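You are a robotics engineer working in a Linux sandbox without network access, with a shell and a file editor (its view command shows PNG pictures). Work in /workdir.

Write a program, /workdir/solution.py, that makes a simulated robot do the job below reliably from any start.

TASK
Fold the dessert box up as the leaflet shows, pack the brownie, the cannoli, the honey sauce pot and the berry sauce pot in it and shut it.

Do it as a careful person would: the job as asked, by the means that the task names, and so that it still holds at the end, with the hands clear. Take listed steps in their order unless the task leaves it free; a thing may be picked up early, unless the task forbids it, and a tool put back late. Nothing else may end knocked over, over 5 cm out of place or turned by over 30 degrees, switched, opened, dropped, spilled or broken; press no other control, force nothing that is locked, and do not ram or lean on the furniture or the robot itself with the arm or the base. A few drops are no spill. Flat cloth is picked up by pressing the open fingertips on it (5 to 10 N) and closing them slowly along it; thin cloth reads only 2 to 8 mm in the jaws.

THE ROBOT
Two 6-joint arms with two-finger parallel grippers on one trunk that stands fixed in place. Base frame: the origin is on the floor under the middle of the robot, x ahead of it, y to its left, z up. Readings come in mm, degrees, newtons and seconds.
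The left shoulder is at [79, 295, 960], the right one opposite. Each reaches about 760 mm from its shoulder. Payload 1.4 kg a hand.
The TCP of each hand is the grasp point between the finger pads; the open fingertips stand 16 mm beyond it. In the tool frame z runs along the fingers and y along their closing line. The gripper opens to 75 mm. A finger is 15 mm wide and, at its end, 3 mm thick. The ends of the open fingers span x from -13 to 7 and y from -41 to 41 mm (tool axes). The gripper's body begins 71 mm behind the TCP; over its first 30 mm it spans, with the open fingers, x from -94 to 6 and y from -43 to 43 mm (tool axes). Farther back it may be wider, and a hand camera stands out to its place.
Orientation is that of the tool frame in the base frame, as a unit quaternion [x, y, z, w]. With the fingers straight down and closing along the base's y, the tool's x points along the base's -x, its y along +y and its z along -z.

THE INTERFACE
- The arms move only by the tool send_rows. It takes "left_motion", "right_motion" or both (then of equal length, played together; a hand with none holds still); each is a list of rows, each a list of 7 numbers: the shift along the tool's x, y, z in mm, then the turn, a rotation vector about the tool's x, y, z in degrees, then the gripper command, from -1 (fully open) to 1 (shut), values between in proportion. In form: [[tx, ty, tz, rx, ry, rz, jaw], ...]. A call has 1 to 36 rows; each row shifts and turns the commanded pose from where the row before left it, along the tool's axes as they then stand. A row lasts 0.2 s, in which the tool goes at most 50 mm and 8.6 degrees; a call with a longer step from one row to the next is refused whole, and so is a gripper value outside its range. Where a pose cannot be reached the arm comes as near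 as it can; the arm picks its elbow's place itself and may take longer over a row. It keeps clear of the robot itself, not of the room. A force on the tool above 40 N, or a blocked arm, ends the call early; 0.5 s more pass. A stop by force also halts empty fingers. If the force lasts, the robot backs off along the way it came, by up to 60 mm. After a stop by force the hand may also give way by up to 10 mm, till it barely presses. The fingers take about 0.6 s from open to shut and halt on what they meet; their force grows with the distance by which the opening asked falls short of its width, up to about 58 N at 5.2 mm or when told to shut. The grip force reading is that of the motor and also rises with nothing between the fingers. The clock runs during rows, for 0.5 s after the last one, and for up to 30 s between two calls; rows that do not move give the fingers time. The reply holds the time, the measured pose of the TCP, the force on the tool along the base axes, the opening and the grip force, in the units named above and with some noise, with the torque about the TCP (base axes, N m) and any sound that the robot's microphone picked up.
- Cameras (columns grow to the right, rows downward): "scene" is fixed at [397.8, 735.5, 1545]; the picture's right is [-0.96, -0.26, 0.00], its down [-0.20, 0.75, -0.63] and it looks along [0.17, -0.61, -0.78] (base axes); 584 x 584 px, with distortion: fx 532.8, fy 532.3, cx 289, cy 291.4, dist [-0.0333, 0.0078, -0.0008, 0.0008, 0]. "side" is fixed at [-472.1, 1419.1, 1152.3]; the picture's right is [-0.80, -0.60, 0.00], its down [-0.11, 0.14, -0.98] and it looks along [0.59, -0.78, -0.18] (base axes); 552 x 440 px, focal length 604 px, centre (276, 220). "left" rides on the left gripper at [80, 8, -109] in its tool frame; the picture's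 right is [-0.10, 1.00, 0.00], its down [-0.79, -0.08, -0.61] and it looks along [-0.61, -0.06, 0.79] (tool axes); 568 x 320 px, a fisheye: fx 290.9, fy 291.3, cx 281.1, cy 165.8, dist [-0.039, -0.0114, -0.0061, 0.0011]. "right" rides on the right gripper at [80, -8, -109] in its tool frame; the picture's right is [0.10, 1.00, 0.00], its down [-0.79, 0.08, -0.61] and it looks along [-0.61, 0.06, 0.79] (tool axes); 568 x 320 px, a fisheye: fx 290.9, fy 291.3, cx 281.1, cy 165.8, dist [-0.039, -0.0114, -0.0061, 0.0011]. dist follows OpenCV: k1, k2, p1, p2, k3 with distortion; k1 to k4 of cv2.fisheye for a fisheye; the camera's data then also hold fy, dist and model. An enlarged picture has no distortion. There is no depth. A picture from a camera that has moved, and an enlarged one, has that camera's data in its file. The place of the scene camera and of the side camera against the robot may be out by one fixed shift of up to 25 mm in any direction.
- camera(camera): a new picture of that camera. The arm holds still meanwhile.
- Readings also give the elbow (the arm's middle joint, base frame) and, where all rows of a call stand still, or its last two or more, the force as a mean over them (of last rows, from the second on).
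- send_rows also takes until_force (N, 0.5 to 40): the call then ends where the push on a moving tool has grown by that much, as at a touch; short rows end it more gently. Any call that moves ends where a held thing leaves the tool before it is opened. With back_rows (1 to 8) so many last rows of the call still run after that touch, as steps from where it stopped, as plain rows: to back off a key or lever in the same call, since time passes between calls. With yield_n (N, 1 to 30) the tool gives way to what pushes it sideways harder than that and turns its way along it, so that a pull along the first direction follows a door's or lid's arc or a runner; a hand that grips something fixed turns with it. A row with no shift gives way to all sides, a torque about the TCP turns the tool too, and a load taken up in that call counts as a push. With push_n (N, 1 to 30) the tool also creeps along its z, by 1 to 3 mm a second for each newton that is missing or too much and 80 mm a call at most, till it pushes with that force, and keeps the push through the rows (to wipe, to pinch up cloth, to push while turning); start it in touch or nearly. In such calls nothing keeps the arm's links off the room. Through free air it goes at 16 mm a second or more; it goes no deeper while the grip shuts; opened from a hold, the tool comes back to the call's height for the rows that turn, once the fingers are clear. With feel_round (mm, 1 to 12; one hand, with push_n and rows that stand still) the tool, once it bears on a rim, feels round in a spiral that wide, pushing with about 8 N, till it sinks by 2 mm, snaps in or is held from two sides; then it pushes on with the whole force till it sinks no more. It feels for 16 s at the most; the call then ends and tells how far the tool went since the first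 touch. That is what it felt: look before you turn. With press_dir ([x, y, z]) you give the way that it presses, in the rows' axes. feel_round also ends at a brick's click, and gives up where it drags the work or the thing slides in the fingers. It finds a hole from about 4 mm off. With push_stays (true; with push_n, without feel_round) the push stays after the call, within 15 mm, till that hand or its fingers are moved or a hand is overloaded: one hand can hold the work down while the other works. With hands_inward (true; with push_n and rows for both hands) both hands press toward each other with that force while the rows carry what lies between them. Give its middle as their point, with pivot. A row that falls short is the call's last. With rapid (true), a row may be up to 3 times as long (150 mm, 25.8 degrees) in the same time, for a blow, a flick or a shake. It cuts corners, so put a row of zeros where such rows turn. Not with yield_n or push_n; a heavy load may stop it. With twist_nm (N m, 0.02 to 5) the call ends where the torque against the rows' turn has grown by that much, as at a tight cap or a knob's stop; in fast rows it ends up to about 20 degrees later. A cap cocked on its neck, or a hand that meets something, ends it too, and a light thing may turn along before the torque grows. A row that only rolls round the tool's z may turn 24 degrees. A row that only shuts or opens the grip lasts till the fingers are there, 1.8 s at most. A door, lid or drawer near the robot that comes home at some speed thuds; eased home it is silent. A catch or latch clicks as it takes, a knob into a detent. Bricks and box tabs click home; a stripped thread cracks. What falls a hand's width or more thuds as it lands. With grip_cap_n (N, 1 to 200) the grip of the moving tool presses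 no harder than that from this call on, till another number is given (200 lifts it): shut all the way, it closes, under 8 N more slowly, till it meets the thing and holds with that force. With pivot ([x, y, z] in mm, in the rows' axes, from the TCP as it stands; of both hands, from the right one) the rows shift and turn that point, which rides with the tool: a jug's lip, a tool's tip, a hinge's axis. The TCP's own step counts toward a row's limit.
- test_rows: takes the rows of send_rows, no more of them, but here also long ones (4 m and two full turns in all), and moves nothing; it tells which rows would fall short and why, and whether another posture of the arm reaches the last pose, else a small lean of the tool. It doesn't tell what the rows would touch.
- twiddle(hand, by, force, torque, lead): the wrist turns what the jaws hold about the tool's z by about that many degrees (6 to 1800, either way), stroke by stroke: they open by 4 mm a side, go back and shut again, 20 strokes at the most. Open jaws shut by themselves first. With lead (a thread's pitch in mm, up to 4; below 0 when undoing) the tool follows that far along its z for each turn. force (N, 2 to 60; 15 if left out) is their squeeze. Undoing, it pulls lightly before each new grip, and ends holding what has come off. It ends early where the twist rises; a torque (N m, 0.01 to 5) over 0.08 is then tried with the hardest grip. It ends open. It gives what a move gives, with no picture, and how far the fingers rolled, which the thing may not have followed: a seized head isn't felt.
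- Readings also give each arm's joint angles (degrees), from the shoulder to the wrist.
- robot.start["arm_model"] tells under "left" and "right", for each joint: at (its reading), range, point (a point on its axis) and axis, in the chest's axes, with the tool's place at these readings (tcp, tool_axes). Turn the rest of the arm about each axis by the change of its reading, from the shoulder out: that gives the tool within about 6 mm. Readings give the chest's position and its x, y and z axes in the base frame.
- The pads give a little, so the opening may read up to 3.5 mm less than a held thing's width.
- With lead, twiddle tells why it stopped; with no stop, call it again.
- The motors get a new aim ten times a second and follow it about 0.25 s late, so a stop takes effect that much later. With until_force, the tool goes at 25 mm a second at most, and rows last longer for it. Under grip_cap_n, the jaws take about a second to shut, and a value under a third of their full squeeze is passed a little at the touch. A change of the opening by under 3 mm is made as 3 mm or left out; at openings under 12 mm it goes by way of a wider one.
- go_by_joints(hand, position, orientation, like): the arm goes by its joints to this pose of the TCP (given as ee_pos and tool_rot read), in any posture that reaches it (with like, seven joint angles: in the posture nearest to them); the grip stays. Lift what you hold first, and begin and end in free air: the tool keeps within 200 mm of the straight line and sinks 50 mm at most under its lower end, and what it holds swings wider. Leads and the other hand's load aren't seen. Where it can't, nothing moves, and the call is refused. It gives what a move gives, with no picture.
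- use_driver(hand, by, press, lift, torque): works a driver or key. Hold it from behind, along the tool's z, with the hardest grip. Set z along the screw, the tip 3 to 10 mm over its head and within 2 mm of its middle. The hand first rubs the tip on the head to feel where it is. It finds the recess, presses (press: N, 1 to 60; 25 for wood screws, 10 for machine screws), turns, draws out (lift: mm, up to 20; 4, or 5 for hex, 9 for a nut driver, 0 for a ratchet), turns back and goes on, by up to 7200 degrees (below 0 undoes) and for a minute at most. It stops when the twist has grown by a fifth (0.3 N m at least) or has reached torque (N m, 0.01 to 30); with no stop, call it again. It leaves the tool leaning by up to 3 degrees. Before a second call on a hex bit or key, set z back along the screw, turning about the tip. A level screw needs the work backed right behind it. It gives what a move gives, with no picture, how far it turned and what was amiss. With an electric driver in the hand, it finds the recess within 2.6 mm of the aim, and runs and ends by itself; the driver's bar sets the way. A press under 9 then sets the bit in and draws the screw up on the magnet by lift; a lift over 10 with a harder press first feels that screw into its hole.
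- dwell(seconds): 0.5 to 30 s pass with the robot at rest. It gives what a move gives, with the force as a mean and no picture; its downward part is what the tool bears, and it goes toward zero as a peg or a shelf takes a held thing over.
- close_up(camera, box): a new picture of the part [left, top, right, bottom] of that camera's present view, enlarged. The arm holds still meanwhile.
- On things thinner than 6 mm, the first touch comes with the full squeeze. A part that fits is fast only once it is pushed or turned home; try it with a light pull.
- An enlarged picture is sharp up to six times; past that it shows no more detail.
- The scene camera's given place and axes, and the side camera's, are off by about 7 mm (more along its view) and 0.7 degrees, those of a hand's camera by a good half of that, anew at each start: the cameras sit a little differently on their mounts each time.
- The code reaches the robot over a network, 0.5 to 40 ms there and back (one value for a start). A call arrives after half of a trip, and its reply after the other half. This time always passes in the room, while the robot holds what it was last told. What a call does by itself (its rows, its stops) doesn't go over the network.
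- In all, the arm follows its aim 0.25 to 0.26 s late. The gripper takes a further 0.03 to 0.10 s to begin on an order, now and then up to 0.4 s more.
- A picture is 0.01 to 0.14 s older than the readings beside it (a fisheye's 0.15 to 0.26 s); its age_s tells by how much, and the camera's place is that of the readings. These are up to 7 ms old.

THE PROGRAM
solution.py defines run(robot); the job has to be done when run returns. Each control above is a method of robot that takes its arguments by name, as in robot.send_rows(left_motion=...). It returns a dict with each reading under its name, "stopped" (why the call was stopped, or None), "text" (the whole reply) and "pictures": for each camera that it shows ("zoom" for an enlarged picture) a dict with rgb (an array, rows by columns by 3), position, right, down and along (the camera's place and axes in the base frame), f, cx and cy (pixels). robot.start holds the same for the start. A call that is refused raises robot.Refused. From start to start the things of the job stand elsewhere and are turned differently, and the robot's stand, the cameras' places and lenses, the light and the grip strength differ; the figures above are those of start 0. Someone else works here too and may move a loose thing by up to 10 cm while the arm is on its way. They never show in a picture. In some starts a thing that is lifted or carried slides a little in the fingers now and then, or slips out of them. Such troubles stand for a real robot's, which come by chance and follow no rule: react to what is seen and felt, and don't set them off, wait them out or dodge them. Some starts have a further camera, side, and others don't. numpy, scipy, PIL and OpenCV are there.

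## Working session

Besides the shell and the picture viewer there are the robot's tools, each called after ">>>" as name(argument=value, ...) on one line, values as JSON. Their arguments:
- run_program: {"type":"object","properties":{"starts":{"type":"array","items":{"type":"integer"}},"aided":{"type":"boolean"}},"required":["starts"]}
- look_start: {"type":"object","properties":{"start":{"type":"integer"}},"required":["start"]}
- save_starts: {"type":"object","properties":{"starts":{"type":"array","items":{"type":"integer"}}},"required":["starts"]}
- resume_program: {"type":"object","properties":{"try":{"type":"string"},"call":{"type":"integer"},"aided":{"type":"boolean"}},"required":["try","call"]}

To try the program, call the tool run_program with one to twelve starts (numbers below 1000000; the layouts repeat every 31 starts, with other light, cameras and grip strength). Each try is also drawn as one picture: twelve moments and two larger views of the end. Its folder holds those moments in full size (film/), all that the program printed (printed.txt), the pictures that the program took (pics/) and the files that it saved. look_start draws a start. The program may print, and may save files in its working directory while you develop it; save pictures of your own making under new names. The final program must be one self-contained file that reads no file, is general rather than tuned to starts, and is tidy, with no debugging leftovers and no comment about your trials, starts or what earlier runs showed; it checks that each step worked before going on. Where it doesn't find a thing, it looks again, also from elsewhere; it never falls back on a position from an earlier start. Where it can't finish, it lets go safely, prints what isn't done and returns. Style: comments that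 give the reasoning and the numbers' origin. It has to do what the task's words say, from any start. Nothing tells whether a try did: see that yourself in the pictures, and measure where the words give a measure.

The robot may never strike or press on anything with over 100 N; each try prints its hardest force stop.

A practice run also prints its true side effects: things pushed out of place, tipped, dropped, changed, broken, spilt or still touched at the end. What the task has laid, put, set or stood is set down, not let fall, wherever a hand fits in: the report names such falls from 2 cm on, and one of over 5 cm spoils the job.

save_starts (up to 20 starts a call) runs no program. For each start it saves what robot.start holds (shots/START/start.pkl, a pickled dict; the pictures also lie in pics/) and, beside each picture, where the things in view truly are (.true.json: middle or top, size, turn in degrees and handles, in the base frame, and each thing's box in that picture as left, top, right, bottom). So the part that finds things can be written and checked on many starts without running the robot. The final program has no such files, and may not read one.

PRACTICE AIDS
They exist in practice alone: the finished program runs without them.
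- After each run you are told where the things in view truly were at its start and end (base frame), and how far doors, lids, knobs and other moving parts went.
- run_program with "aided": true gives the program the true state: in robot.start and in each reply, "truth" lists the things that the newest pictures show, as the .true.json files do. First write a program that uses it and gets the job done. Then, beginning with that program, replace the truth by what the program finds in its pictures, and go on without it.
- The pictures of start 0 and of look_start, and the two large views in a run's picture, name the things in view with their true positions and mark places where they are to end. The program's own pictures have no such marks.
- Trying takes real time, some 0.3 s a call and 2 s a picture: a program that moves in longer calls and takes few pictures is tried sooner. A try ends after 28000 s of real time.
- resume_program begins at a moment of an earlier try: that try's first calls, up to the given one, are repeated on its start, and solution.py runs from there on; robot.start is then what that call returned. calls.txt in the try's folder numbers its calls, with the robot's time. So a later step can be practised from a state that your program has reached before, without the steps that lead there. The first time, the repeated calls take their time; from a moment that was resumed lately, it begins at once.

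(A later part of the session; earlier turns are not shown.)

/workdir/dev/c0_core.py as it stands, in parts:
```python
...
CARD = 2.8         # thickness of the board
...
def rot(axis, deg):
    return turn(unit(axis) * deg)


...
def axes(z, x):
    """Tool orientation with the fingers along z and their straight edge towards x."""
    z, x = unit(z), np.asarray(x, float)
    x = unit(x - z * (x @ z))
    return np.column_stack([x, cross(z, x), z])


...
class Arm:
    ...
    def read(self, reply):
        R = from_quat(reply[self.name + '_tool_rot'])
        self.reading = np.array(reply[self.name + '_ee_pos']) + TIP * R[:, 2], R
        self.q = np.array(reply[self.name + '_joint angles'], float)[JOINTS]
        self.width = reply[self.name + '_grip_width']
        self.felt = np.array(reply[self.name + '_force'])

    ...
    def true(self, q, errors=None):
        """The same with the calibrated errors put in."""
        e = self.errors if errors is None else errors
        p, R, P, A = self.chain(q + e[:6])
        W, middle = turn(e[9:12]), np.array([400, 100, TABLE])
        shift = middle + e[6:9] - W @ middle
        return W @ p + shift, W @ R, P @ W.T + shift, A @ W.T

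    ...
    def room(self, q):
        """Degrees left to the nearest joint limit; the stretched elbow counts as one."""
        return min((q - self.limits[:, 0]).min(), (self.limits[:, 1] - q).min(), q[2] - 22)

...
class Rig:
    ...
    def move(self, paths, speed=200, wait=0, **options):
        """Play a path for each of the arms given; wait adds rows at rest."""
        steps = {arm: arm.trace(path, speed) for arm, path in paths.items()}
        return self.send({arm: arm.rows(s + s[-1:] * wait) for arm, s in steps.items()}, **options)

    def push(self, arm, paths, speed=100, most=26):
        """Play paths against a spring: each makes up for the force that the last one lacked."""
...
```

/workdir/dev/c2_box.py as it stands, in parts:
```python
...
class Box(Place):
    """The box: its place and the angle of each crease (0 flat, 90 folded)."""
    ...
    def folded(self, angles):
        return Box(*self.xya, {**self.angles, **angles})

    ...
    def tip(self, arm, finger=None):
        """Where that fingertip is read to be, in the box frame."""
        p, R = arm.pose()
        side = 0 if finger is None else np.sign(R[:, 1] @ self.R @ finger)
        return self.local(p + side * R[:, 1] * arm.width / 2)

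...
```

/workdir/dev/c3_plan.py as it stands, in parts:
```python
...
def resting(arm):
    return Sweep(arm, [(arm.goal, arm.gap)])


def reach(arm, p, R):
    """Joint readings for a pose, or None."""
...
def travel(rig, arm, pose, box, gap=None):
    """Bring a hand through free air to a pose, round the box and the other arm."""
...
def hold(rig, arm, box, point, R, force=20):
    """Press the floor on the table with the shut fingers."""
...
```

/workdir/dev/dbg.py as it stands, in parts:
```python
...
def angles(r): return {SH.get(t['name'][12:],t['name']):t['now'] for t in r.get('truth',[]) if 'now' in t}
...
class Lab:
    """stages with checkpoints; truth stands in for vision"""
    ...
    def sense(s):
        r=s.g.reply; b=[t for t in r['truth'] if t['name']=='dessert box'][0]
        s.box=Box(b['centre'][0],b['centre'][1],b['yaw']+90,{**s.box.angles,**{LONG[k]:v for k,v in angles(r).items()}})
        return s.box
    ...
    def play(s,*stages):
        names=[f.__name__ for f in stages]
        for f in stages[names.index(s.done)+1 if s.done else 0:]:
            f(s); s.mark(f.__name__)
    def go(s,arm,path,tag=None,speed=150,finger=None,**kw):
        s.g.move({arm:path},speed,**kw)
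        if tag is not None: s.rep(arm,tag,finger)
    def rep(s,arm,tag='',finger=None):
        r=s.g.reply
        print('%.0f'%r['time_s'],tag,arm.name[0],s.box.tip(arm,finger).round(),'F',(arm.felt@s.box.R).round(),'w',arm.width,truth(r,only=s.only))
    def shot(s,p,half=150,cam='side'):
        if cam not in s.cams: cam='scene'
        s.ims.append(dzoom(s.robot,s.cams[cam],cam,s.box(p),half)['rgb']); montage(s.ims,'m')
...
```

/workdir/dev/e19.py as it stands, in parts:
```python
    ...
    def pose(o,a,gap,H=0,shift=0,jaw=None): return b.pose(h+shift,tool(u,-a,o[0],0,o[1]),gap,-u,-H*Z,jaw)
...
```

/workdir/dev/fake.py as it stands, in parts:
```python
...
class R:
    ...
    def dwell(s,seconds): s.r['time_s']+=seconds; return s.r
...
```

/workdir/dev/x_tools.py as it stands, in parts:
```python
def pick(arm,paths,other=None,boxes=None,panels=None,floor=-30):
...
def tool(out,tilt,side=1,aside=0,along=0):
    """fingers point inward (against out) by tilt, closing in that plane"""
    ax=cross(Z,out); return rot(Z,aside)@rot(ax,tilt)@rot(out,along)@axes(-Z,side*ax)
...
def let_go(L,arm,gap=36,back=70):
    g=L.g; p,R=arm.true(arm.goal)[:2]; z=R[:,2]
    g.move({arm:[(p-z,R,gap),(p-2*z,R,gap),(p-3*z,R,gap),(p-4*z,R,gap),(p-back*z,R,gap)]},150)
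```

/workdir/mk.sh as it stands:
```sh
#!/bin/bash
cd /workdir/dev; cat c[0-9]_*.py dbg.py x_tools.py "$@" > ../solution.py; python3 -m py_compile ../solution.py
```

```bash
cd /workdir; cat dev/dbg.py dev/x_tools.py dev/e19.py
```

```text
import pickle, os, time, glob
np.set_printoptions(precision=1, suppress=True, linewidth=200)
SH={'front wall':'F','back wall':'B','right front ear':'rfe','left front ear':'lfe','right back ear':'rbe','left back ear':'lbe','right outer wall':'rO','left outer wall':'lO','right wall top':'rT','left wall top':'lT','right inner wall':'rI','left inner wall':'lI','lid':'lid','tuck flap':'tuck','right lid wing':'rw','left lid wing':'lw'}
LONG={'F':'front','B':'back','lid':'lid','tuck':'flap'}
for n in ('left','right'): LONG.update({n[0]+k:n+' '+v for k,v in dict(fe='front ear',be='back ear',O='outer',T='top',I='inner',w='wing').items()})
def angles(r): return {SH.get(t['name'][12:],t['name']):t['now'] for t in r.get('truth',[]) if 'now' in t}
def truth(r,thr=0.8,only=None):
    b=[t for t in r.get('truth',[]) if t['name']=='dessert box']
    if not b: return ''
    t=b[0]
    global _LB; cur='box(%d,%d,%d,y%d,t%s) '%(*t['centre'],t['yaw']+90,t['tilt']); out='' if cur==globals().get('_LB') and only else cur; _LB=cur
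    return out+' '.join('%s=%.0f'%kv for kv in sorted(angles(r).items()) if abs(kv[1])>thr and (only is None or kv[0] in only))
def montage(ims,name,cols=3,size=440):
    ims=[cv2.resize(i,(size,int(size*i.shape[0]/i.shape[1])),interpolation=cv2.INTER_AREA) for i in ims]
    H=max(i.shape[0] for i in ims); ims=[np.pad(i,((0,H-i.shape[0]),(0,0),(0,0))) for i in ims]
    for k,i in enumerate(ims): cv2.putText(i,str(k),(4,20),0,0.7,(255,255,0),2)
    cols=min(cols,len(ims))
    while len(ims)%cols: ims.append(np.zeros_like(ims[0]))
    cv2.imwrite(name+'.png',np.vstack([np.hstack(ims[i:i+cols]) for i in range(0,len(ims),cols)])[:,:,::-1])
def dzoom(robot,view,cam,pt,half):
    u=view.project(np.array([pt],float))[0]; h=half*view.f[0]/np.linalg.norm(np.array(pt)-view.p); H,W=view.rgb.shape[:2]
    r=robot.close_up(camera=cam,box=[float(max(0,u[0]-h)),float(max(0,u[1]-h)),float(min(W,u[0]+h)),float(min(H,u[1]+h))])
    return r['pictures']['zoom']
def startno():
    import re
    return int(re.findall(r'start(\d+)',os.getcwd())[-1])
class Count:
    def __init__(s,robot): s.r=robot; s.n=0; s.start=robot.start; s.Refused=robot.Refused
    def __getattr__(s,k):
        f=getattr(s.r,k)
        def g(**kw): s.n+=1; s.last=f(**kw); return s.last
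        return g
LAB=None
class Lab:
    """stages with checkpoints; truth stands in for vision"""
    def __init__(s,robot):
        global LAB; LAB=s
        s.robot=robot=Count(robot); s.ims=[]; s.done=None; s.only=None
        t=robot.start.get('time_s',0)
        if t>0.01:
            fs=sorted(glob.glob('/workdir/dev/ck/%d_*.pkl'%startno()),key=os.path.getmtime)
            fs=[f for f in fs if abs(float(f.split('_')[-1][:-4])-t)<0.6]
            ck=pickle.load(open(fs[-1],'rb')); s.start=ck['start']; cur=robot.start; robot.start=s.start; s.g=Rig(robot); s.g.reply=cur
            for a in s.g.arms: a.__dict__.update(ck[a.name]); a.read(cur)
            s.box=Box(*ck['xya'],ck['angles']); s.done=ck['done']; robot.n=ck['n']; s.mem=ck['mem']
        else:
            s.start=robot.start; s.g=Rig(robot); s.box=Box(0,0,0); s.sense(); s.mem={}
            cal='/workdir/dev/cal%d.pkl'%startno()
            s.g.move({a:[parked(a)] for a in s.g.arms},240)
            if os.path.exists(cal):
                for a in s.g.arms: a.errors=pickle.load(open(cal,'rb'))[a.name]
            else:
                for a in s.g.arms[::-1]: survey(s.g,a,s.box)
                pickle.dump({a.name:a.errors for a in s.g.arms},open(cal,'wb'))
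        s.cams={c:View(s.start['pictures'][c]) for c in ('scene','side') if c in s.start['pictures']}
    def sense(s):
        r=s.g.reply; b=[t for t in r['truth'] if t['name']=='dessert box'][0]
        s.box=Box(b['centre'][0],b['centre'][1],b['yaw']+90,{**s.box.angles,**{LONG[k]:v for k,v in angles(r).items()}})
        return s.box
    def mark(s,name):
        os.makedirs('/workdir/dev/ck',exist_ok=True); t=s.g.reply['time_s']
        if 'left_ee_pos' not in s.robot.last: s.g.reply=s.robot.dwell(seconds=0.5); t=s.g.reply['time_s']
        ck=dict(start=s.start,xya=s.box.xya,angles=s.box.angles,done=name,n=s.robot.n,mem=s.mem,**{a.name:{k:v for k,v in a.__dict__.items() if k!='views'} for a in s.g.arms})
        pickle.dump(ck,open('/workdir/dev/ck/%d_%s_%.1f.pkl'%(startno(),name,t),'wb')); print('## %s: call %d t %.1f'%(name,s.robot.n,t),truth(s.g.reply))
    def play(s,*stages):
        names=[f.__name__ for f in stages]
        for f in stages[names.index(s.done)+1 if s.done else 0:]:
            f(s); s.mark(f.__name__)
    def go(s,arm,path,tag=None,speed=150,finger=None,**kw):
        s.g.move({arm:path},speed,**kw)
        if tag is not None: s.rep(arm,tag,finger)
    def rep(s,arm,tag='',finger=None):
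        r=s.g.reply
        print('%.0f'%r['time_s'],tag,arm.name[0],s.box.tip(arm,finger).round(),'F',(arm.felt@s.box.R).round(),'w',arm.width,truth(r,only=s.only))
    def shot(s,p,half=150,cam='side'):
        if cam not in s.cams: cam='scene'
        s.ims.append(dzoom(s.robot,s.cams[cam],cam,s.box(p),half)['rgb']); montage(s.ims,'m')
LOG=[]; STRICT=True
def note(g):
    r=g.reply; LOG.append(dict(r={k:v for k,v in r.items() if k not in('pictures',)},aim={a.name:a.aim for a in g.arms},goal={a.name:a.goal for a in g.arms},force={a.name:a.force for a in g.arms})); pickle.dump(LOG,open('log.pkl','wb'))
    extra=[x for x in r['text'].split('\n') if not x.startswith(('left_','right_','chest','time_s','left joints','right joints','stops so far'))]
    if extra: print('  !!',r['time_s'],*extra)
    if STRICT and ('out of reach' in r['text'] or r.get('stopped')): raise SystemExit('stop')
def trace(arm,extra):
    L=LAB; print('%.0f'%L.g.reply['time_s'],'  push',L.box.tip(arm,getattr(L,'finger',None)).round(),'w%.0f'%arm.width,'e',((arm.pose()[0]-arm.true(arm.goal)[0])@L.box.R).round(),'f',(arm.force[:3]@L.box.R).round(),truth(L.g.reply,only=L.only))
def held(L,worker,path,boxes,points,H=20,first=True):
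    g=L.g; holder=g.other(worker); steps=follow(worker,path); assert steps,'worker unreachable'
    work=Sweep(worker,steps); t=time.time(); sc,pt,R=plan_hold(holder,L.box,points,work,boxes)
    print('hold',round(sc),pt,(R[:,2]*100).round(),(R[:,0]*100).round(),'work room',round(work.room),round(work.to_room()),'t',round(time.time()-t,1))
    if sc<-15: raise Failed('no hold')
    hold(g,holder,L.box,pt,R,H); L.rep(holder,'hold')
    if first: travel(g,worker,path[0],L.box)
def pick(arm,paths,other=None,boxes=None,panels=None,floor=-30):
    best=-np.inf,None
    for k,(price,path) in enumerate(paths):
        if 20-price<=best[0]: continue
        steps=follow(arm,path)
        if steps:
            sw=Sweep(arm,steps); parts=[2*(sw.room-6),sw.to_room()-5,sw.to_arm(other) if other else 99,sw.to_box(boxes,panels,4)+10 if boxes else 99]; sc=min(20,*parts)-price
            if sc>best[0]: best=sc,k,np.round(parts)
    print('pick',*best); assert best[1] is not None and best[0]>floor,'unreachable'
    return best[1]
def tool(out,tilt,side=1,aside=0,along=0):
    """fingers point inward (against out) by tilt, closing in that plane"""
    ax=cross(Z,out); return rot(Z,aside)@rot(ax,tilt)@rot(out,along)@axes(-Z,side*ax)
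def real(): return 'FAKE' not in globals()
def carry(L,arm,to,y=40):
    g=L.g; b=L.box; lean=b.angles['front']-90
    def path(R,b): 
        pt=np.array([-64,y,1.4])+rot(Y,lean)@[0,0,25]
        return [b.pose(pt-70*R[:,2],R,36),b.pose(pt,R,36)]+[Box(*(b.xya+t*(np.array(to)-b.xya))).pose(pt,R,3,jaw=0) for t in np.linspace(0,1,9)]
    opts=[(abs(a)/10,tool(-X,-lean,s,0,a)) for s in (1,-1) for a in (0,-15,15,-30,30)]
    R=opts[pick(arm,[(c,path(R,b)) for c,R in opts])][1]; P=path(R,b)
    park(g,g.other(arm),b); travel(g,arm,P[0],b); g.move({arm:P[1:2]},120); g.move({arm:P[2:3]},60,grip_cap_n=30,wait=3); L.rep(arm,'pinch')
    L.go(arm,P[3:],'drag',90,wait=1); p=P[-1][0]; R=P[-1][1]
    g.move({arm:[(p-2*R[:,2],R,36),(p-4*R[:,2],R,36),(p-6*R[:,2],R,36),(p-75*R[:,2],R,36)]},150); L.box=Box(*to,b.angles); L.sense()
def grip_pose(b,o,angle,r=30,gap=3,jaw=0,force=(0,0,0),T=None):
    """pinch of the front wall; T=(hinge point, rotation) tips the whole box"""
    k,along,y=o; W=rot(Y,angle-90); R=W@rot(X,along)@tool(-X,0,k)
    p=np.array([-64,y,1.4])+W@[0,0,30]-(r-30)*R[:,2]
    if T is not None: p,R=T[0]+T[1]@(p-T[0]),T[1]@R
    return b.pose(p,R,gap,None,force,jaw)
def grab(L,h,o):
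    g=L.g; b=L.box; F=b.angles['front']
    travel(g,h,grip_pose(b,o,F,95,36,36),b); g.move({h:[grip_pose(b,o,F,30,36,36)]},120); g.move({h:[grip_pose(b,o,F)]},60,grip_cap_n=200,wait=3); L.rep(h,'pinch')
def let_go(L,arm,gap=36,back=70):
    g=L.g; p,R=arm.true(arm.goal)[:2]; z=R[:,2]
    g.move({arm:[(p-z,R,gap),(p-2*z,R,gap),(p-3*z,R,gap),(p-4*z,R,gap),(p-back*z,R,gap)]},150)
def front(L): L.box.angles['front']=50
def move1(L):
    L.box=Box(390,146,75,L.box.angles); l=L.g.left; L.g.move({l:[L.box.pose([-64,60,60],axes(-Z,Y),3)]})
def stroke(L):
    g=L.g; l,r=g.arms; L.only=['F','B','lid','tuck']; let_go(L,l,40); b=L.sense(); u=X; h=np.array([248,0,CARD])
    def pose(o,a,gap,H=0,shift=0,jaw=None): return b.pose(h+shift,tool(u,-a,o[0],0,o[1]),gap,-u,-H*Z,jaw)
    opts=[(abs(a)/5,(k,a)) for k in (1,-1) for a in (0,-10,10)]
    o=opts[pick(l,[(c,[pose(o,-3,75,0,50*Z),pose(o,-3,75),pose(o,50,65)]) for c,o in opts])][1]; print(o)
    travel(g,l,pose(o,-3,75,0,45*Z),b); bias=np.zeros(3)
    for z in (14,4):
        g.move({l:[pose(o,-3,75,0,bias+z*Z)]},70); err=b.tip(l,-u)-h-z*Z; print('   land',z,err); bias[:2]-=0.8*err[:2]
    L.go(l,[pose(o,-3,75,4,bias),pose(o,-3,75,20,bias)],'press',40,-u)
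    h=b.tip(l,-u); h[2]=CARD
    L.go(l,[pose(o,-3,314.8-h[0],20,jaw=0)],'close',60,-u,wait=4,grip_cap_n=7); w=l.width+2
    L.go(l,[pose(o,50,w,20,jaw=0)],'roll',70,-u); g.reply=L.robot.dwell(seconds=3); L.rep(l,'3s',-u)
    L.go(l,[pose(o,30,w,15,jaw=0),pose(o,25,75,10),pose(o,22,75,5),pose(o,20,75,0,50*Z)],'off',150,-u); L.box=b.folded({'flap':22}); L.sense()
def tuck(L):
    g=L.g; l,r=g.arms; b=L.sense(); L.only=['F','B','lid','tuck']
    pt=np.array([-22,15,CARD]); opts=[(abs(a)/10,tool(-X,33,s,0,a)) for s in (1,-1) for a in (0,-15,15)]
    R=opts[pick(r,[(c,[b.pose(pt,R,0)]) for c,R in opts])][1]; hold(g,r,b,pt,R,22); L.rep(r,'hold'); b=L.sense()
    def at(o,back,lid,psi,f=(0,0),d=35,gap=3,jaw=0):
        p=np.array([64,0,1.4])+rot(-Y,back)@(64*X)+rot(-Y,lid)@(126*X)+rot(-Y,psi)@(d*X)
        return b.pose(p,rot(-Y,psi-90)@rot(X,o[1])@tool(X,0,o[0]),gap,None,rot(-Y,lid)@[f[0],0,f[1]],jaw)
    def low(o,x,z): return b.pose([x,0,z],at(o,0,0,35)[1]*1 if 0 else b.R.T@at(o,0,0,35)[1],50,X)
    def parts(o): return [[low(o,340,45)],[low(o,335,14)],[low(o,325,4),low(o,294,4)],[at(o,0,3,35)],[at(o,3,25,40,(1,1)),at(o,12,45,50,(3,1)),at(o,30,65,65,(3.5,1))],[at(o,50,82,75,(4,1))],
        [at(o,32,50,85),at(o,26,22,110,(0,-1))],[at(o,22,-2,145,(0,-1.5))],[at(o,26,8,115),at(o,28,15,100)]]
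    opts=[(abs(a)/10,(k,a)) for k in (1,-1) for a in (0,-10,10,-20,20)]
    o=opts[pick(l,[(c,[p[-1] for p in parts(o)]) for c,o in opts],resting(r))][1]; P=parts(o); print(o)
    travel(g,l,P[0][0],b); L.go(l,P[1],'low',120,X); L.go(l,P[2],'in',50,X); L.go(l,P[3],'pinch',60,grip_cap_n=200,wait=3)
    L.go(l,P[4],'30',120); L.go(l,P[5],'50',120); g.reply=L.robot.dwell(seconds=3); L.rep(l,'3s'); L.shot([150,0,80],170)
    L.go(l,P[6],'110',150); L.go(l,P[7],'145',120); L.shot([200,0,40],160)
    g.reply=L.robot.dwell(seconds=7); L.rep(l,'7s'); L.go(l,P[8],'back',120); let_go(L,l,50,50); L.box=b.folded({'flap':85,'lid':-12,'back':27}); L.sense()
def plough(L):
    g=L.g; l,r=g.arms; L.only=['B','lid','tuck','lbe']; b=L.sense(); y=-15; B=b.angles['back']
    def at(R,x,z,f=(0,0,0)): return b.pose([x,y,z],R,0,None,f)
    def edge(R,a,out=0): return b.pose(b.local(b.folded({'lid':a-B}).on('lid',[254,y,0]))+out*X+35*R[:,2],R,0)
    def arc(R,a,f=None):
        p=np.array([64,y,1.4])+rot(-Y,a)@[np.interp(a,[20,70],[54,50]),0,-3]
        return b.pose(p,R,0,None,rot(-Y,a)@[-np.interp(a,[30,80],[4,0]),0,np.interp(a,[B,B+25,165],[2,6,8]) if f is None else f])
    a0=B+b.angles['lid']
    def parts(o):
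        R=tool(X,48,o[0],0,o[1])
        return [[edge(R,a0,70)],[edge(R,a0,15)]+[edge(R,a) for a in np.linspace(a0+8,66,5)],[at(R,135,30),arc(R,B)],[arc(R,B+12),arc(R,B+25)],[arc(R,72),arc(R,88)],[arc(R,105),arc(R,122)],[arc(R,138),arc(R,152)],[arc(R,165)],[arc(R,165)]]
    opts=[(abs(a)/10,(s,a)) for s in (1,-1) for a in (0,-15,15,-30,30)]
    o=opts[pick(l,[(c,[p[-1] for p in parts(R)]) for c,R in opts],resting(r))][1]; P=parts(o); R=tool(X,48,o[0],0,o[1]); print(o)
    travel(g,l,P[0][0],b); L.go(l,P[1],'lid',200); L.go(l,P[2],'at',100)
    g.push(l,P[3:],100,14)
    L.shot([30,0,80],180); g.reply=L.robot.dwell(seconds=8); L.rep(l,'8s')
    L.go(l,[arc(R,140,5),arc(R,115,2),arc(R,90,0),at(R,110,45)],'off',200)
    p,R=r.true(r.goal)[:2]; g.move({r:[(p,R),(p-90*R[:,2],R)]},200); L.box=b.folded({'back':92,'lid':-30}); L.sense(); L.shot([30,0,80],220)
def run(robot):
    Lab(robot).play(front,move1,stroke,tuck,plough)
```

```bash
cd /workdir; cat dev/fake.py dev/env.py dev/lg.py; cat dev/e18.py; cat dev/e15.py; cat dev/e8.py; cat dev/e13.py
```

```text
"""Ideal kinematic stand-in: catches reach errors before a real try."""
import sys,pickle,json,glob,os
import numpy as np
ns={}; exec(compile(open('/workdir/solution.py').read(),'solution.py','exec'),ns)
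s=int(sys.argv[1]); st=pickle.load(open(f'/workdir/shots/{s%31}/start.pkl','rb'))
st['truth']=json.load(open(f'/workdir/shots/{s%31}/pics/000_scene.true.json'))['things']
from scipy.spatial.transform import Rotation as Rot
class R:
    class Refused(Exception): pass
    start=st
    def __init__(s): s.a={h:ns['Arm'](h,st) for h in('left','right')}; s.r=dict(st); s.r['text']='time_s'; s.n=0
    def send_rows(s,**k):
        s.r=dict(s.r); s.n+=1
        for h,a in s.a.items():
            rows=k.get(h+'_motion')
            if not rows: continue
            p=np.array(s.r[h+'_ee_pos']); Q=ns['from_quat'](s.r[h+'_tool_rot']); n=len(rows)
            for w in rows:
                assert np.linalg.norm(w[:3])<=50 and np.linalg.norm(w[3:6])<=8.6
                p=p+Q@w[:3]; Q=Q@ns['turn'](w[3:6]); q=a.solve(p+16*Q[:,2],Q,a.q)
                if q is None: print('  FAKE unreachable',h,p,a.q)
                else: a.q=q
            s.r[h+'_ee_pos']=list(p); s.r[h+'_tool_rot']=list(Rot.from_matrix(Q).as_quat()); s.r[h+'_joint angles']=list(np.insert(a.q,2,0)); s.r[h+'_grip_width']=(1-rows[-1][6])*37.5
            d=ns['between'](*[ns['arm_balls'](v,v.q,40) for v in s.a.values()])
            if d<12: print('  FAKE arms near',h,round(d),'call',s.n); 
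        s.r['time_s']+=0.2*n+0.5; return s.r
    def dwell(s,seconds): s.r['time_s']+=seconds; return s.r
    def camera(s,camera): return s.r
    def close_up(s,camera,box): return dict(s.r,pictures={'zoom':st['pictures']['scene']})
ns['startno']=lambda:s; ns['montage']=lambda *a,**k:None
if 'Lab' in ns:
    ns['Lab'].mark=lambda *a:None; ns['trace']=lambda *a:None; ns['Arm'].missing=lambda s:np.zeros(3); ns['FAKE']=1; ns['STIFF']=ns['STIFF']*1e4
    if len(sys.argv)<3: ns['Lab'].rep=lambda *a,**k:None; ns['print']=lambda *a,**k:None
    ns['survey']=lambda *a:None; s0=ns['Lab'].sense; ns['Lab'].sense=lambda L:s0(L) if not L.box.xya.any() else L.box; ex=os.path.exists
    ns['pickle']=type('P',(),dict(load=staticmethod(lambda f:dict(left=np.zeros(18),right=np.zeros(18))),dump=staticmethod(lambda *a:None)))
    ns['open']=lambda *a:None
os.chdir('/tmp'); r=R(); ns['run'](r); print('fake ok',s,round(r.r['time_s']),'s',r.n,'calls')
import sys,pickle,json
import numpy as np
np.set_printoptions(precision=1,suppress=True,linewidth=200)
exec(open('/workdir/dev/c0_core.py').read()); exec(open('/workdir/dev/c1_flat.py').read()); exec(open('/workdir/dev/c2_box.py').read()); exec(open('/workdir/dev/c3_plan.py').read())
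def start(s):
    st=pickle.load(open(f'/workdir/shots/{s%31}/start.pkl','rb'))
    st['truth']=json.load(open(f'/workdir/shots/{s%31}/pics/000_scene.true.json'))['things']; return st
_st=start(21); LA,RA=Arm('left',_st),Arm('right',_st)
def scan(arm,fn,xs=(340,380,420),ys=(50,180,310),yaws=range(-30,91,15)):
    """joint room (deg) for box poses; fn(box)->list of alternative paths"""
    print('yaw      ',*['%3d'%a for a in yaws])
    for x in xs:
        for y in ys:
            row=[]
            for a in yaws:
                best=None
                for path in fn(Box(x,y,a)):
                    st=follow(arm,path)
                    if st:
                        sw=Sweep(arm,st); v=min(sw.room,sw.to_room()+10); best=v if best is None else max(best,v)
                row.append('  .' if best is None else '%3d'%best)
            print('%3d %4d '%(x,y),*row)
import pickle,sys
exec(open('/workdir/dev/dbg.py').read().split('def montage')[0].replace('np.set_printoptions(precision=1, suppress=True, linewidth=200)',''))
L=pickle.load(open('/workdir/runs/%s/log.pkl'%sys.argv[1],'rb'))
a,b=(float(sys.argv[2]),float(sys.argv[3])) if len(sys.argv)>2 else (0,1e9)
for e in L:
    if a<=e['r']['time_s']<=b: print(e['r']['time_s'],truth(e['r']))
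def ltip(L):
    L.box=Box(388,148,1,{**L.box.angles,'front':76,'back':58,'left front ear':85,'left back ear':76,'left outer':30})
def roll_parts(b,s,o,x=-15):
    u=s*Y; ax=cross(u,Z); a0=b.angles[('left' if s>0 else 'right')+' outer']
    def up(outer,psi,tilt,gap,d=57,f=2):
        p=np.array([x,s*103,1.4])+rot(ax,outer)@(65*u)+rot(ax,psi)@(d*u-1.4*Z)
        return b.pose(p,tool(u,tilt,o[0],0,o[1]),gap,-u,rot(ax,psi)@(f*Z))
    def at(z,tilt,gap,f=(0,0),jaw=None,y=105): return b.pose([x,s*y,z],tool(u,tilt,o[0],0,o[1]),gap,u,[0,s*f[0],f[1]],jaw)
    return [[up(a0-12,a0-12,50,20,90,0)],[up(a0-6,a0-6,50,20,57,0),up(a0+3,a0+5,50,25,57,0.5)],
            [up(52,58,50,55,f=1),up(72,83,50,75,f=1.5)],[up(90,112,50,75),up(90,132,48,75)],[up(90,152,40,72)],[up(90,170,28,66)],
            [at(46,14,58,(-1,-1))],[at(44,2,52,(-1,-1))],[at(34,0,46,(0,-1))],[at(26,0,34,(0,-1))],[at(22,0,20,(0,-1))],[at(20,0,9,(0,0),0)],[at(22,0,30,y=107),at(24,0,30,y=110),at(26,0,30,y=113),at(100,0,30,y=113)]]
def best(L,name,parts,other=None,want=20):
    b=L.box; s=SIDES[name]; arm=getattr(L.g,name)
    opts=[(abs(abs(a)-want)/10,(k,a)) for k in (1,-1) for a in (0,20,-20,30,-30,10,-10)]
    o=opts[pick(arm,[(c,[p[-1] for p in parts(b,s,o)]) for c,o in opts],other,[b.folded({'back':b.angles['back']+10})],['lid',name+' wing'])][1]; print(o); return parts(b,s,o)
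def grip_pose(b,o,angle,r=30,gap=3,jaw=0,H=0):
    k,along,y=o; W=rot(Y,angle-90); R=W@rot(X,along)@tool(-X,0,k)
    p=np.array([-64,y,1.4])+W@[0,0,30]-(r-30)*R[:,2]
    return b.pose(p,R,gap,None,[0,0,-H],jaw)
def ready(L,name):
    g=L.g; b=L.sense(); s=SIDES[name]; arm=getattr(g,name); c=name[0]; L.only=['F','B',c+'O',c+'T',c+'I',c+'fe',c+'be']; u=s*Y; h=g.other(arm)
    P=best(L,name,roll_parts,None,10); travel(g,arm,P[0][0],b); work=Sweep(arm,follow(arm,[p[-1] for p in P]))
    opts=[(abs(a-25)/10+abs(y-35)/10,(k,s*a,-s*y)) for k in (1,-1) for a in (25,15,35) for y in (35,50,65)]; F=b.angles['front']
    o=opts[pick(h,[(c,[grip_pose(b,o,F,95,36),grip_pose(b,o,F,30,36),grip_pose(b,o,94)]) for c,o in opts],work)][1]; print(o)
    travel(g,h,grip_pose(b,o,F,95,36,36),b); g.move({h:[grip_pose(b,o,F,30,36,36)]},120); g.move({h:[grip_pose(b,o,F)]},60,grip_cap_n=200,wait=3); L.rep(h,'pinch')
    L.go(h,[grip_pose(b,o,F,H=4),grip_pose(b,o,94,H=15)],'upright',60,wait=1); L.sense()
def sweep(L,name):
    g=L.g; b=L.sense(); s=SIDES[name]; arm=getattr(g,name); c=name[0]; L.only=['F','B',c+'O',c+'T',c+'I',c+'fe',c+'be']; u=s*Y
    P=best(L,name,roll_parts,resting(g.other(arm)),10); L.finger=-u
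    g.move({arm:P[0]},200); L.go(arm,P[1],'s1',100,-u,grip_cap_n=15); g.push(arm,P[2:6],120); L.shot([0,s*100,60],120)
def rollover(L,name):
    g=L.g; b=L.sense(); s=SIDES[name]; arm=getattr(g,name); c=name[0]; L.only=['F','B',c+'O',c+'T',c+'I',c+'fe',c+'be']; u=s*Y
    P=best(L,name,roll_parts,resting(g.other(arm)),10); L.finger=u
    if real() and (b.angles[name+' top']+b.angles[name+' inner']<60 or b.angles[name+' outer']>97): raise SystemExit
    g.push(arm,P[6:9],70,12); L.shot([0,s*100,60],120); g.push(arm,P[9:12],70,12); g.reply=L.robot.dwell(seconds=1); L.rep(arm,'end',u); L.shot([0,s*100,40],110); L.ims.append(g.look(g.other(arm)).rgb); montage(L.ims,'m') if real() else 0
def free(L,name):
    g=L.g; b=L.sense(); s=SIDES[name]; arm=getattr(g,name); u=s*Y; P=best(L,name,roll_parts,resting(g.other(arm)),10)
    L.go(arm,P[12],'off',150,u); L.shot([0,s*100,40],110)
def lready(L): ready(L,'left')
def lsweep(L): sweep(L,'left')
def lroll(L): rollover(L,'left')
def lfree(L): free(L,'left')
def run(robot):
    Lab(robot).play(ltip,lready,lsweep,lroll,lfree)
def lears(L):
    L.box=Box(387,150,1,{**L.box.angles,'front':70,'back':56,'left front ear':86,'left back ear':77})
def tip(L,name,top=62,y=50):
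    g=L.g; b=L.sense(); s=SIDES[name]; arm=getattr(g,name); c=name[0]; L.only=['F','B',c+'O',c+'T',c+'I',c+'fe',c+'be',c+'w']
    h=g.other(arm)
    if h.force.any(): lift_off(g,h,60)
    park(g,h,b); b=L.sense()
    lean=b.angles['front']-90; hinge=np.array([0,s*103,0])
    def path(o,angles):
        out=[]
        for a,f in angles:
            T=rot(-s*X,a); W=rot(Y,-10); R=W@tool(-X,0,o[0],0,0); R=W@rot(s*X,o[1])@W.T@R
            p=np.array([-64,s*y,1.4])+W@[0,0,30]
            out.append(b.pose(hinge+T@(p-hinge),T@R,3,None,[0,0,-f],0))
        return out
    def entry(o):
        W=rot(Y,lean); R=W@rot(s*X,o[1])@tool(-X,0,o[0],0,0); p=np.array([-64,s*y,1.4])+W@[0,0,30]
        return [b.pose(p+W@[0,0,60],R,36),b.pose(p,R,36),b.pose(p,R,0)]
    A=[(0,0),(0,4),(15,4),(30,4),(45,4),(top,4)]
    opts=[(abs(a-25)/10,(k,a)) for k in (1,-1) for a in (25,15,35,5)]
    o=opts[pick(arm,[(c,entry(o)+path(o,A)) for c,o in opts])][1]; print(o); E=entry(o); P=path(o,A)
    travel(g,arm,E[0],b); g.move({arm:E[1:2]},120); g.move({arm:E[2:3]},60,grip_cap_n=200,wait=3); L.rep(arm,'pinch')
    L.go(arm,P[:4],'30',80); L.go(arm,P[4:],'top',80); L.shot([0,s*100,60],200)
    g.reply=L.robot.dwell(seconds=3); L.rep(arm,'3s')
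    L.go(arm,path(o,[(45,2),(30,1),(15,0),(0,0)]),'down',100,wait=1)
    p,R=arm.true(arm.goal)[:2]; g.move({arm:[(p+2*Z,R,36),(p+4*Z,R,36),(p+6*Z,R,36),(p+70*Z,R,36)]},150); L.box=b.folded({name+' outer':35}); L.sense()
def roll_parts(b,s,o,x=-5):
    u=s*Y; ax=cross(u,Z); a0=b.angles[('left' if s>0 else 'right')+' outer']
    def at(y,z,tilt=48,gap=0,f=(0,0),jaw=None): return b.pose([x,s*y,z],tool(u,tilt,o[0],0,o[1]),gap,u,[0,s*f[0],f[1]],jaw)
    def arc(a,gap=0):
        p=np.array([x,s*103,1.4])+rot(ax,a)@[0,s*np.interp(a,[20,70],[55,46]),-2]
        return b.pose(p,tool(u,48,o[0],0,o[1]),gap,u,rot(ax,a)@[0,0,3.5])
    return [[at(260,45)],[at(225,25),at(190,18)],[at(160,18,f=(-1,1)),arc(40)],[arc(52),arc(65,20)],[arc(78,45),arc(85,68)],
            [at(106,47,30,64,(-3.5,0))],[at(106,47,14,58,(-3.5,-1))],[at(106,46,0,54,(-3.5,-2))],[at(106,35,0,48,(-3.5,-2))],[at(106,25,0,38,(-3.5,-2))],[at(106,20,0,22,(-3,-1))],[at(105,20,0,9,(-2,0),0)],[at(112,25,0,30),at(112,100,0,30)]]
def roll_plan(L,name,other=None):
    b=L.box; s=SIDES[name]; arm=getattr(L.g,name)
    opts=[(abs(abs(a)-20)/10,(k,a)) for k in (1,-1) for a in (20,-20,30,-30,10,-10)]
    o=opts[pick(arm,[(c,[p[-1] for p in roll_parts(b,s,o)]) for c,o in opts],other,[b.folded({'back':88})],['lid',name+' wing'])][1]; print(o); return roll_parts(b,s,o)
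def raise_(L,name):
    g=L.g; b=L.sense(); s=SIDES[name]; arm=getattr(g,name); c=name[0]; L.only=['F','B',c+'O',c+'T',c+'I',c+'fe',c+'be']; u=s*Y
    P=roll_plan(L,name); travel(g,arm,P[0][0],b)
    held(L,arm,[p[-1] for p in P],[b],[(0,-s*y) for y in (25,40,55)],20,first=False); b=L.sense()
    P=L.mem['P']=roll_plan(L,name,resting(g.other(arm)))
    for k in (1,2): L.go(arm,P[k],'s%d'%k,[0,150,70][k],u,grip_cap_n=25)
    L.finger=u; g.push(arm,P[3:5],70); L.shot([0,s*100,60],130)
def rollover(L,name):
    g=L.g; b=L.sense(); s=SIDES[name]; arm=getattr(g,name); c=name[0]; L.only=['F','B',c+'O',c+'T',c+'I',c+'fe',c+'be']; u=s*Y
    P=roll_plan(L,name,resting(g.other(arm)))
    L.finger=u; g.push(arm,P[5:12],70); g.reply=L.robot.dwell(seconds=1); L.rep(arm,'end',u); L.shot([0,s*100,40],110,'scene')
    L.go(arm,P[12],'off',150,u); L.shot([0,s*100,40],110,'scene')
def ltip(L): tip(L,'left')
def lraise(L): raise_(L,'left')
def lroll(L): rollover(L,'left')
def run(robot):
    Lab(robot).play(lears,ltip,lraise,lroll)
def land(L,arm,pose,point,finger,height=(40,14,4)):
    """pose(shift) -> path entry; come down in stages, making up for the error read on the way"""
    bias=np.zeros(3)
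    for h in height:
        L.g.move({arm:[pose(bias+h*Z)]},200 if h==height[0] else 70)
        err=L.box.tip(arm,finger)-point-h*Z; print('   land',h,err)
        bias[:2]-=0.8*err[:2]
    return bias
def front(L):
    g=L.g; l=g.left; b=L.box; L.only=['F']
    h=np.array([-62,60,CARD]); u=-X; ax=cross(u,Z); R0=axes(-Z,Y)
    def pose(a,gap,H=0,shift=0,jaw=None): return b.pose(h+shift,rot(ax,a)@R0,gap,-u,-H*Z,jaw)
    g.move({l:[pose(-3,75,0,90*Z)]},240)
    bias=land(L,l,lambda d:pose(-3,75,0,d+2*X),h+2*X,-u)
    L.go(l,[pose(-3,75,4,bias+2*X),pose(-3,75,22,bias+2*X)],'press',40,-u)
    h=L.box.tip(l,-u); h[2]=CARD
    for k,(C,top) in enumerate([(10,36),(14,38),(20,38),(20,38),(20,38)]):
        L.go(l,[pose(-3,l.width-5,22,jaw=0)],'close',60,-u,wait=4,grip_cap_n=C)
        w=l.width
        if w<10: break
        L.go(l,[pose(top,w,22,jaw=0)],'roll',60,-u)
        if l.width<10: break
        L.go(l,[pose(top,l.width,22,jaw=75),pose(-3,min(75,l.width+12),22,jaw=75)],'back',80,-u)
    L.shot([-64,60,30],100)
def lean(L):
    g=L.g; l=g.left; b=L.sense(); L.only=['F']; R0=axes(-Z,Y)
    def pose(a,H=0,up=0,jaw=0): return b.pose(np.array([-64,60,0])+rot(Y,a)@[0,0,4+up],rot(Y,a)@R0,3,None,-H*Z,jaw)
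    L.go(l,[pose(0,6)],'pinch',60,grip_cap_n=40,wait=2)
    for a in (12,23):
        L.go(l,[pose(a,6)],'lean%d'%a,60,wait=1)
    L.go(l,[pose(5,6),pose(5,0,jaw=60),pose(0,0,100,jaw=60)],'free',100)
    g.reply=L.robot.dwell(seconds=3); L.rep(l,'3s')
def run(robot):
    Lab(robot).play(front,lean)
def over(L):
    L.box=Box(404,150,75,{**L.box.angles,'front':79,'back':68})
def move2(L):
    L.only=['F','B']; carry(L,L.g.left,(386,152,0))
def ear_path(b,name,wall,o):
    s=SIDES[name]; e=1 if wall=='back' else -1; key='%s %s ear'%(name,wall)
    def pose(a,f,out=0):
        st=b.folded({key:a,wall:b.angles[wall]+np.interp(a,[0,25,90,125],[0,8,0,-4])})
        p=b.local(st.on(key,[e*95,s*143,-3-out]))
        back=np.interp(a,[0,125],[8,-20]) if e>0 else np.interp(a,[0,125],[-25,-15])
        R=rot(Y,back+o[2])@rot(-s*X,np.interp(a,[0,125],[o[1],32]))@rot(Z,s*o[0])@DOWN
        return b.pose(p,R,0,None,b.R.T@st.frame(key)[0]@[0,0,f])
    p=pose(0,0,22); return [(p[0]-45*p[1][:,2],*p[1:]),p,pose(0,0),pose(25,2),pose(55,2.5),pose(85,3),pose(110,3),pose(130,3.5),pose(100,1),pose(70,0),pose(60,0,25)]
def ears(L,name):
    g=L.g; b=L.box; arm=getattr(g,name); L.only=['F','B',name[0]+'fe',name[0]+'be',name[0]+'w','lid']; s=SIDES[name]; P=[]
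    for wall in ('front','back'):
        opts=[(abs(r)/30+abs(t-40)/5+abs(k)/3,(r,t,k)) for r in (0,-30,30,-60) for t in (40,30,50) for k in (0,-12)]
        o=opts[pick(arm,[(c,ear_path(b,name,wall,o)[:8]) for c,o in opts],None,[b],['lid','back',name+' wing'])][1]; print(o); P.append(ear_path(b,name,wall,o))
    held(L,arm,P[0][2:8]+P[1][2:8],[b],[(0,-s*y) for y in (20,40,60)],15,first=False)
    for p,wall in zip(P,('front','back')):
        travel(g,arm,p[0],L.box); g.move({arm:p[1:3]},150); L.go(arm,p[3:5],'55',100); L.go(arm,p[5:8],'130',100)
        g.reply=L.robot.dwell(seconds=5); L.rep(arm,'5s'); L.shot([0,s*100,40],130)
        L.go(arm,p[8:],'off',200); L.box.angles['%s %s ear'%(name,wall)]=65; L.sense()
def lears(L): ears(L,'left')
def run(robot):
    Lab(robot).play(over,move2,lears)
```

```bash
cd /workdir; cat > /tmp/t1.py <<'E'
exec(open('/workdir/dev/env.py').read()); exec(open('/workdir/dev/x_tools.py').read())
b=Box(390,146,75)
def at(o,back,lid,psi,f=(0,0),d=35,gap=3,jaw=0):
    p=np.array([64,0,1.4])+rot(-Y,back)@(64*X)+rot(-Y,lid)@(126*X)+rot(-Y,psi)@(d*X)
    return b.pose(p,rot(-Y,psi-90)@rot(X,o[1])@tool(X,0,o[0]),gap,None,rot(-Y,lid)@[f[0],0,f[1]],jaw)
def low(o,x,z): return b.pose([x,0,z],b.R.T@at(o,0,0,35)[1],50,X)
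def parts(o): return [low(o,340,45),low(o,335,14),low(o,294,4),at(o,0,3,35),at(o,30,65,65),at(o,50,82,75),at(o,26,22,110),at(o,22,-2,145),at(o,28,15,100)]
for k in (1,-1):
  for a in (-30,-15,0,15,30):
    row=[]
    for p in parts((k,a)):
        q=reach(LA,p[0],p[1]); row.append('  .' if q is None else '%3d'%LA.room(q))
    print(k,a,*row)
print([ (p[0].round(),p[1][:,2].round(2)) for p in parts((1,0))])
E
python3 /tmp/t1.py
```

```text
1 -30   .   .  10   9  40  44  48  34  53
1 -15   .   .   .   .  18  23  58  35  54
1 0   .   .   .   .   .   2  35  33  32
1 15   .   .   .   .   .   .  11  20   8
1 30   .   .   .   .   .   .   .   .   .
-1 -30   .   .   .   .   .   .   .   .   .
-1 -15   .   .   .   .   .   .   .   .   .
-1 0   .   .   .   .   .   .   .   .   .
-1 15   .   .   .   .   .   .   .   .   .
-1 30   .   .   .   .   .   .   .   .   .
[(array([474., 461., 805.]), array([-0.2, -0.8, -0.6])), (array([473., 456., 774.]), array([-0.2, -0.8, -0.6])), (array([462., 416., 764.]), array([-0.2, -0.8, -0.6])), (array([463., 419., 768.]), array([-0.2, -0.8, -0.6])), (array([439., 327., 919.]), array([-0.1, -0.4, -0.9])), (array([424., 273., 949.]), array([-0.1, -0.2, -1. ])), (array([449., 365., 850.]), array([ 0.1,  0.3, -0.9])), (array([447., 359., 781.]), array([ 0.2,  0.8, -0.6])), (array([451., 374., 839.]), array([ 0. ,  0.2, -1. ]))]
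```

View /workdir/start0/pics/000_scene.png

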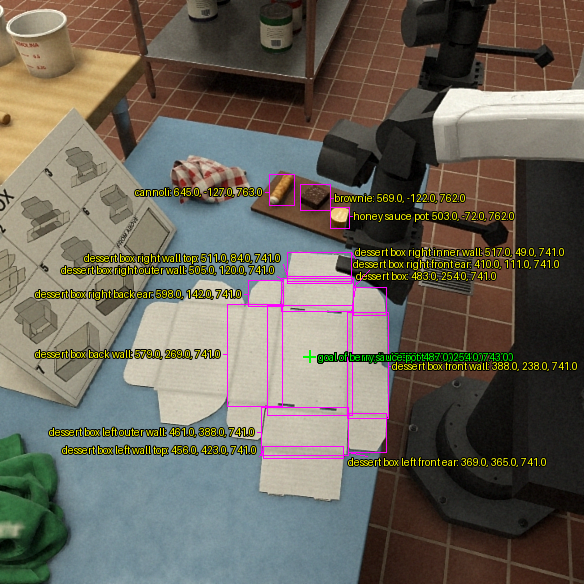

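```bash
cd /workdir
cat > dev/e20.py <<'E'
def front(L): L.box.angles['front']=50
def move1(L):
    L.box=Box(390,146,75,L.box.angles); l=L.g.left; L.g.move({l:[L.box.pose([-64,60,60],axes(-Z,Y),3)]})
def stroke(L):
    g=L.g; l,r=g.arms; L.only=['F','B','lid','tuck']; let_go(L,l,40); b=L.sense(); u=X; h=np.array([249,0,CARD])
    def pose(o,a,gap,H=0,shift=0,jaw=None): return b.pose(h+shift,tool(u,-a,o[0],0,o[1]),gap,-u,-H*Z,jaw)
    opts=[(abs(a)/5,(k,a)) for k in (1,-1) for a in (0,-10,10)]
    o=opts[pick(l,[(c,[pose(o,-3,75,0,50*Z),pose(o,-3,75),pose(o,48,65)]) for c,o in opts])][1]; print(o)
    travel(g,l,pose(o,-3,75,0,45*Z),b); bias=np.zeros(3)
    for z in (14,4):
        g.move({l:[pose(o,-3,75,0,bias+z*Z)]},70); err=b.tip(l,-u)-h-z*Z; print('   land',z,err); bias[:2]-=0.8*err[:2]
    L.go(l,[pose(o,-3,75,4,bias),pose(o,-3,75,20,bias)],'press',40,-u)
    h=b.tip(l,-u); h[2]=CARD
    for C in (7,9,14,14):
        L.go(l,[pose(o,-3,l.width-5,20,jaw=0)],'close',60,-u,wait=4,grip_cap_n=C); w=l.width
        if w<10: break
        L.go(l,[pose(o,48,w,20,jaw=0)],'roll',75,-u,wait=4)
        if l.width<10: break
        L.go(l,[pose(o,48,l.width,20,jaw=75),pose(o,-3,min(75,l.width+12),20,jaw=75)],'back',90,-u)
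    L.box=b.folded({'flap':90}); L.sense()
def chain(b,o,back,lid,psi,f=(0,0),d=16,gap=3,jaw=0):
    p=np.array([64,0,1.4])+rot(-Y,back)@(64*X)+rot(-Y,lid)@(126*X)+rot(-Y,psi)@(d*X)
    return b.pose(p,rot(-Y,psi-90)@rot(X,o[1])@tool(X,0,o[0]),gap,None,rot(-Y,lid)@[f[0],0,f[1]],jaw)
def back_parts(b,o):
    c=lambda *a,**k: chain(b,o,*a,**k)
    return [[c(0,0,90)],[c(0,20,90,(0,1)),c(3,45,90,(3,1))],[c(20,75,92,(6,1)),c(45,98,98,(6,1))],[c(65,115,105,(6,1)),c(85,130,112,(6,1))],
            [c(65,100,100,(0,0)),c(48,60,90,(0,-1)),c(46,25,90,(0,-1)),c(50,-5,90,(-3,-1))],[c(65,8,90,(-7,-1))],[c(82,24,90,(-7,-1)),c(100,41,90,(-7,-1))],[c(118,58,90,(-7,-1)),c(135,74,90,(-7,-1))],[c(150,88,92,(-7,-1)),c(163,100,95,(-7,-1))],[c(163,100,95,(-7,-1))],
            [c(140,80,100,(-4,-1)),c(115,55,115,(-2,-1)),c(97,28,143,(0,-1.5))],[c(93,40,125),c(92,52,122)]]
def backwall(L):
    g=L.g; l,r=g.arms; b=L.sense(); L.only=['F','B','lid','tuck','lbe']
    k=1 if (b.R.T@l.pose()[1][:,0])@tool(X,0,1)[:,0]>0 else -1
    pt=np.array([-15,0,CARD]); opts=[(abs(a)/10,tool(-X,35,s,0,a)) for s in (1,-1) for a in (0,-15,15)]
    R=opts[pick(r,[(c,[b.pose(pt,R,0)]) for c,R in opts])][1]; hold(g,r,b,pt,R,22); L.rep(r,'hold'); b=L.sense()
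    opts=[(abs(a)/10,(k,a)) for a in (0,-10,10,-20,20,-30)]
    o=opts[pick(l,[(c,[p[-1] for p in back_parts(b,o)]) for c,o in opts],resting(r))][1]; P=back_parts(b,o); print(o)
    p,R=l.true(l.goal)[:2]
    L.go(l,[(p,R,16,-8*Z),(p+Z,R,16,-2*Z),(p+2*Z,R,16),(p+3*Z,R,16),chain(b,o,0,0,90,gap=16,jaw=16)],'regrip',80); L.go(l,P[0],'pinch',60,grip_cap_n=200,wait=2)
    g.push(l,P[1:4],130,12); g.reply=L.robot.dwell(seconds=3); L.rep(l,'3s'); L.shot([80,0,90],190)
    L.go(l,P[4],'low',180); g.push(l,P[5:10],120,12); L.shot([30,0,80],170)
    g.reply=L.robot.dwell(seconds=7); L.rep(l,'7s'); L.go(l,P[10],'tuck',150); g.reply=L.robot.dwell(seconds=4); L.rep(l,'4s'); L.shot([100,0,90],190); L.go(l,P[11],'back',120); let_go(L,l,50,60)
    p,R=r.true(r.goal)[:2]; g.move({r:[(p,R),(p-90*R[:,2],R)]},200); L.box=b.folded({'flap':68,'lid':-38,'back':92}); L.sense(); L.shot([60,0,80],220)
def run(robot):
    Lab(robot).play(front,move1,stroke,backwall)
E
./mk.sh e20.py; python3 dev/fake.py 21 v 2>&1 | grep -v '^[0-9]' | tail -20
```

```text
pick 20.0 0 [44. 20. 99. 99.]
(1, 0)
   land 14 [ -3.2   5.7 -14.4]
   land 4 [ 5.3 -8.9 -9.2]
pick 20.0 3 [98. 33. 99. 99.]
pick 1.7532910191122681 5 [64. 61.  5. 99.]
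(1, -30)
fake ok 21 60 s 26 calls
```

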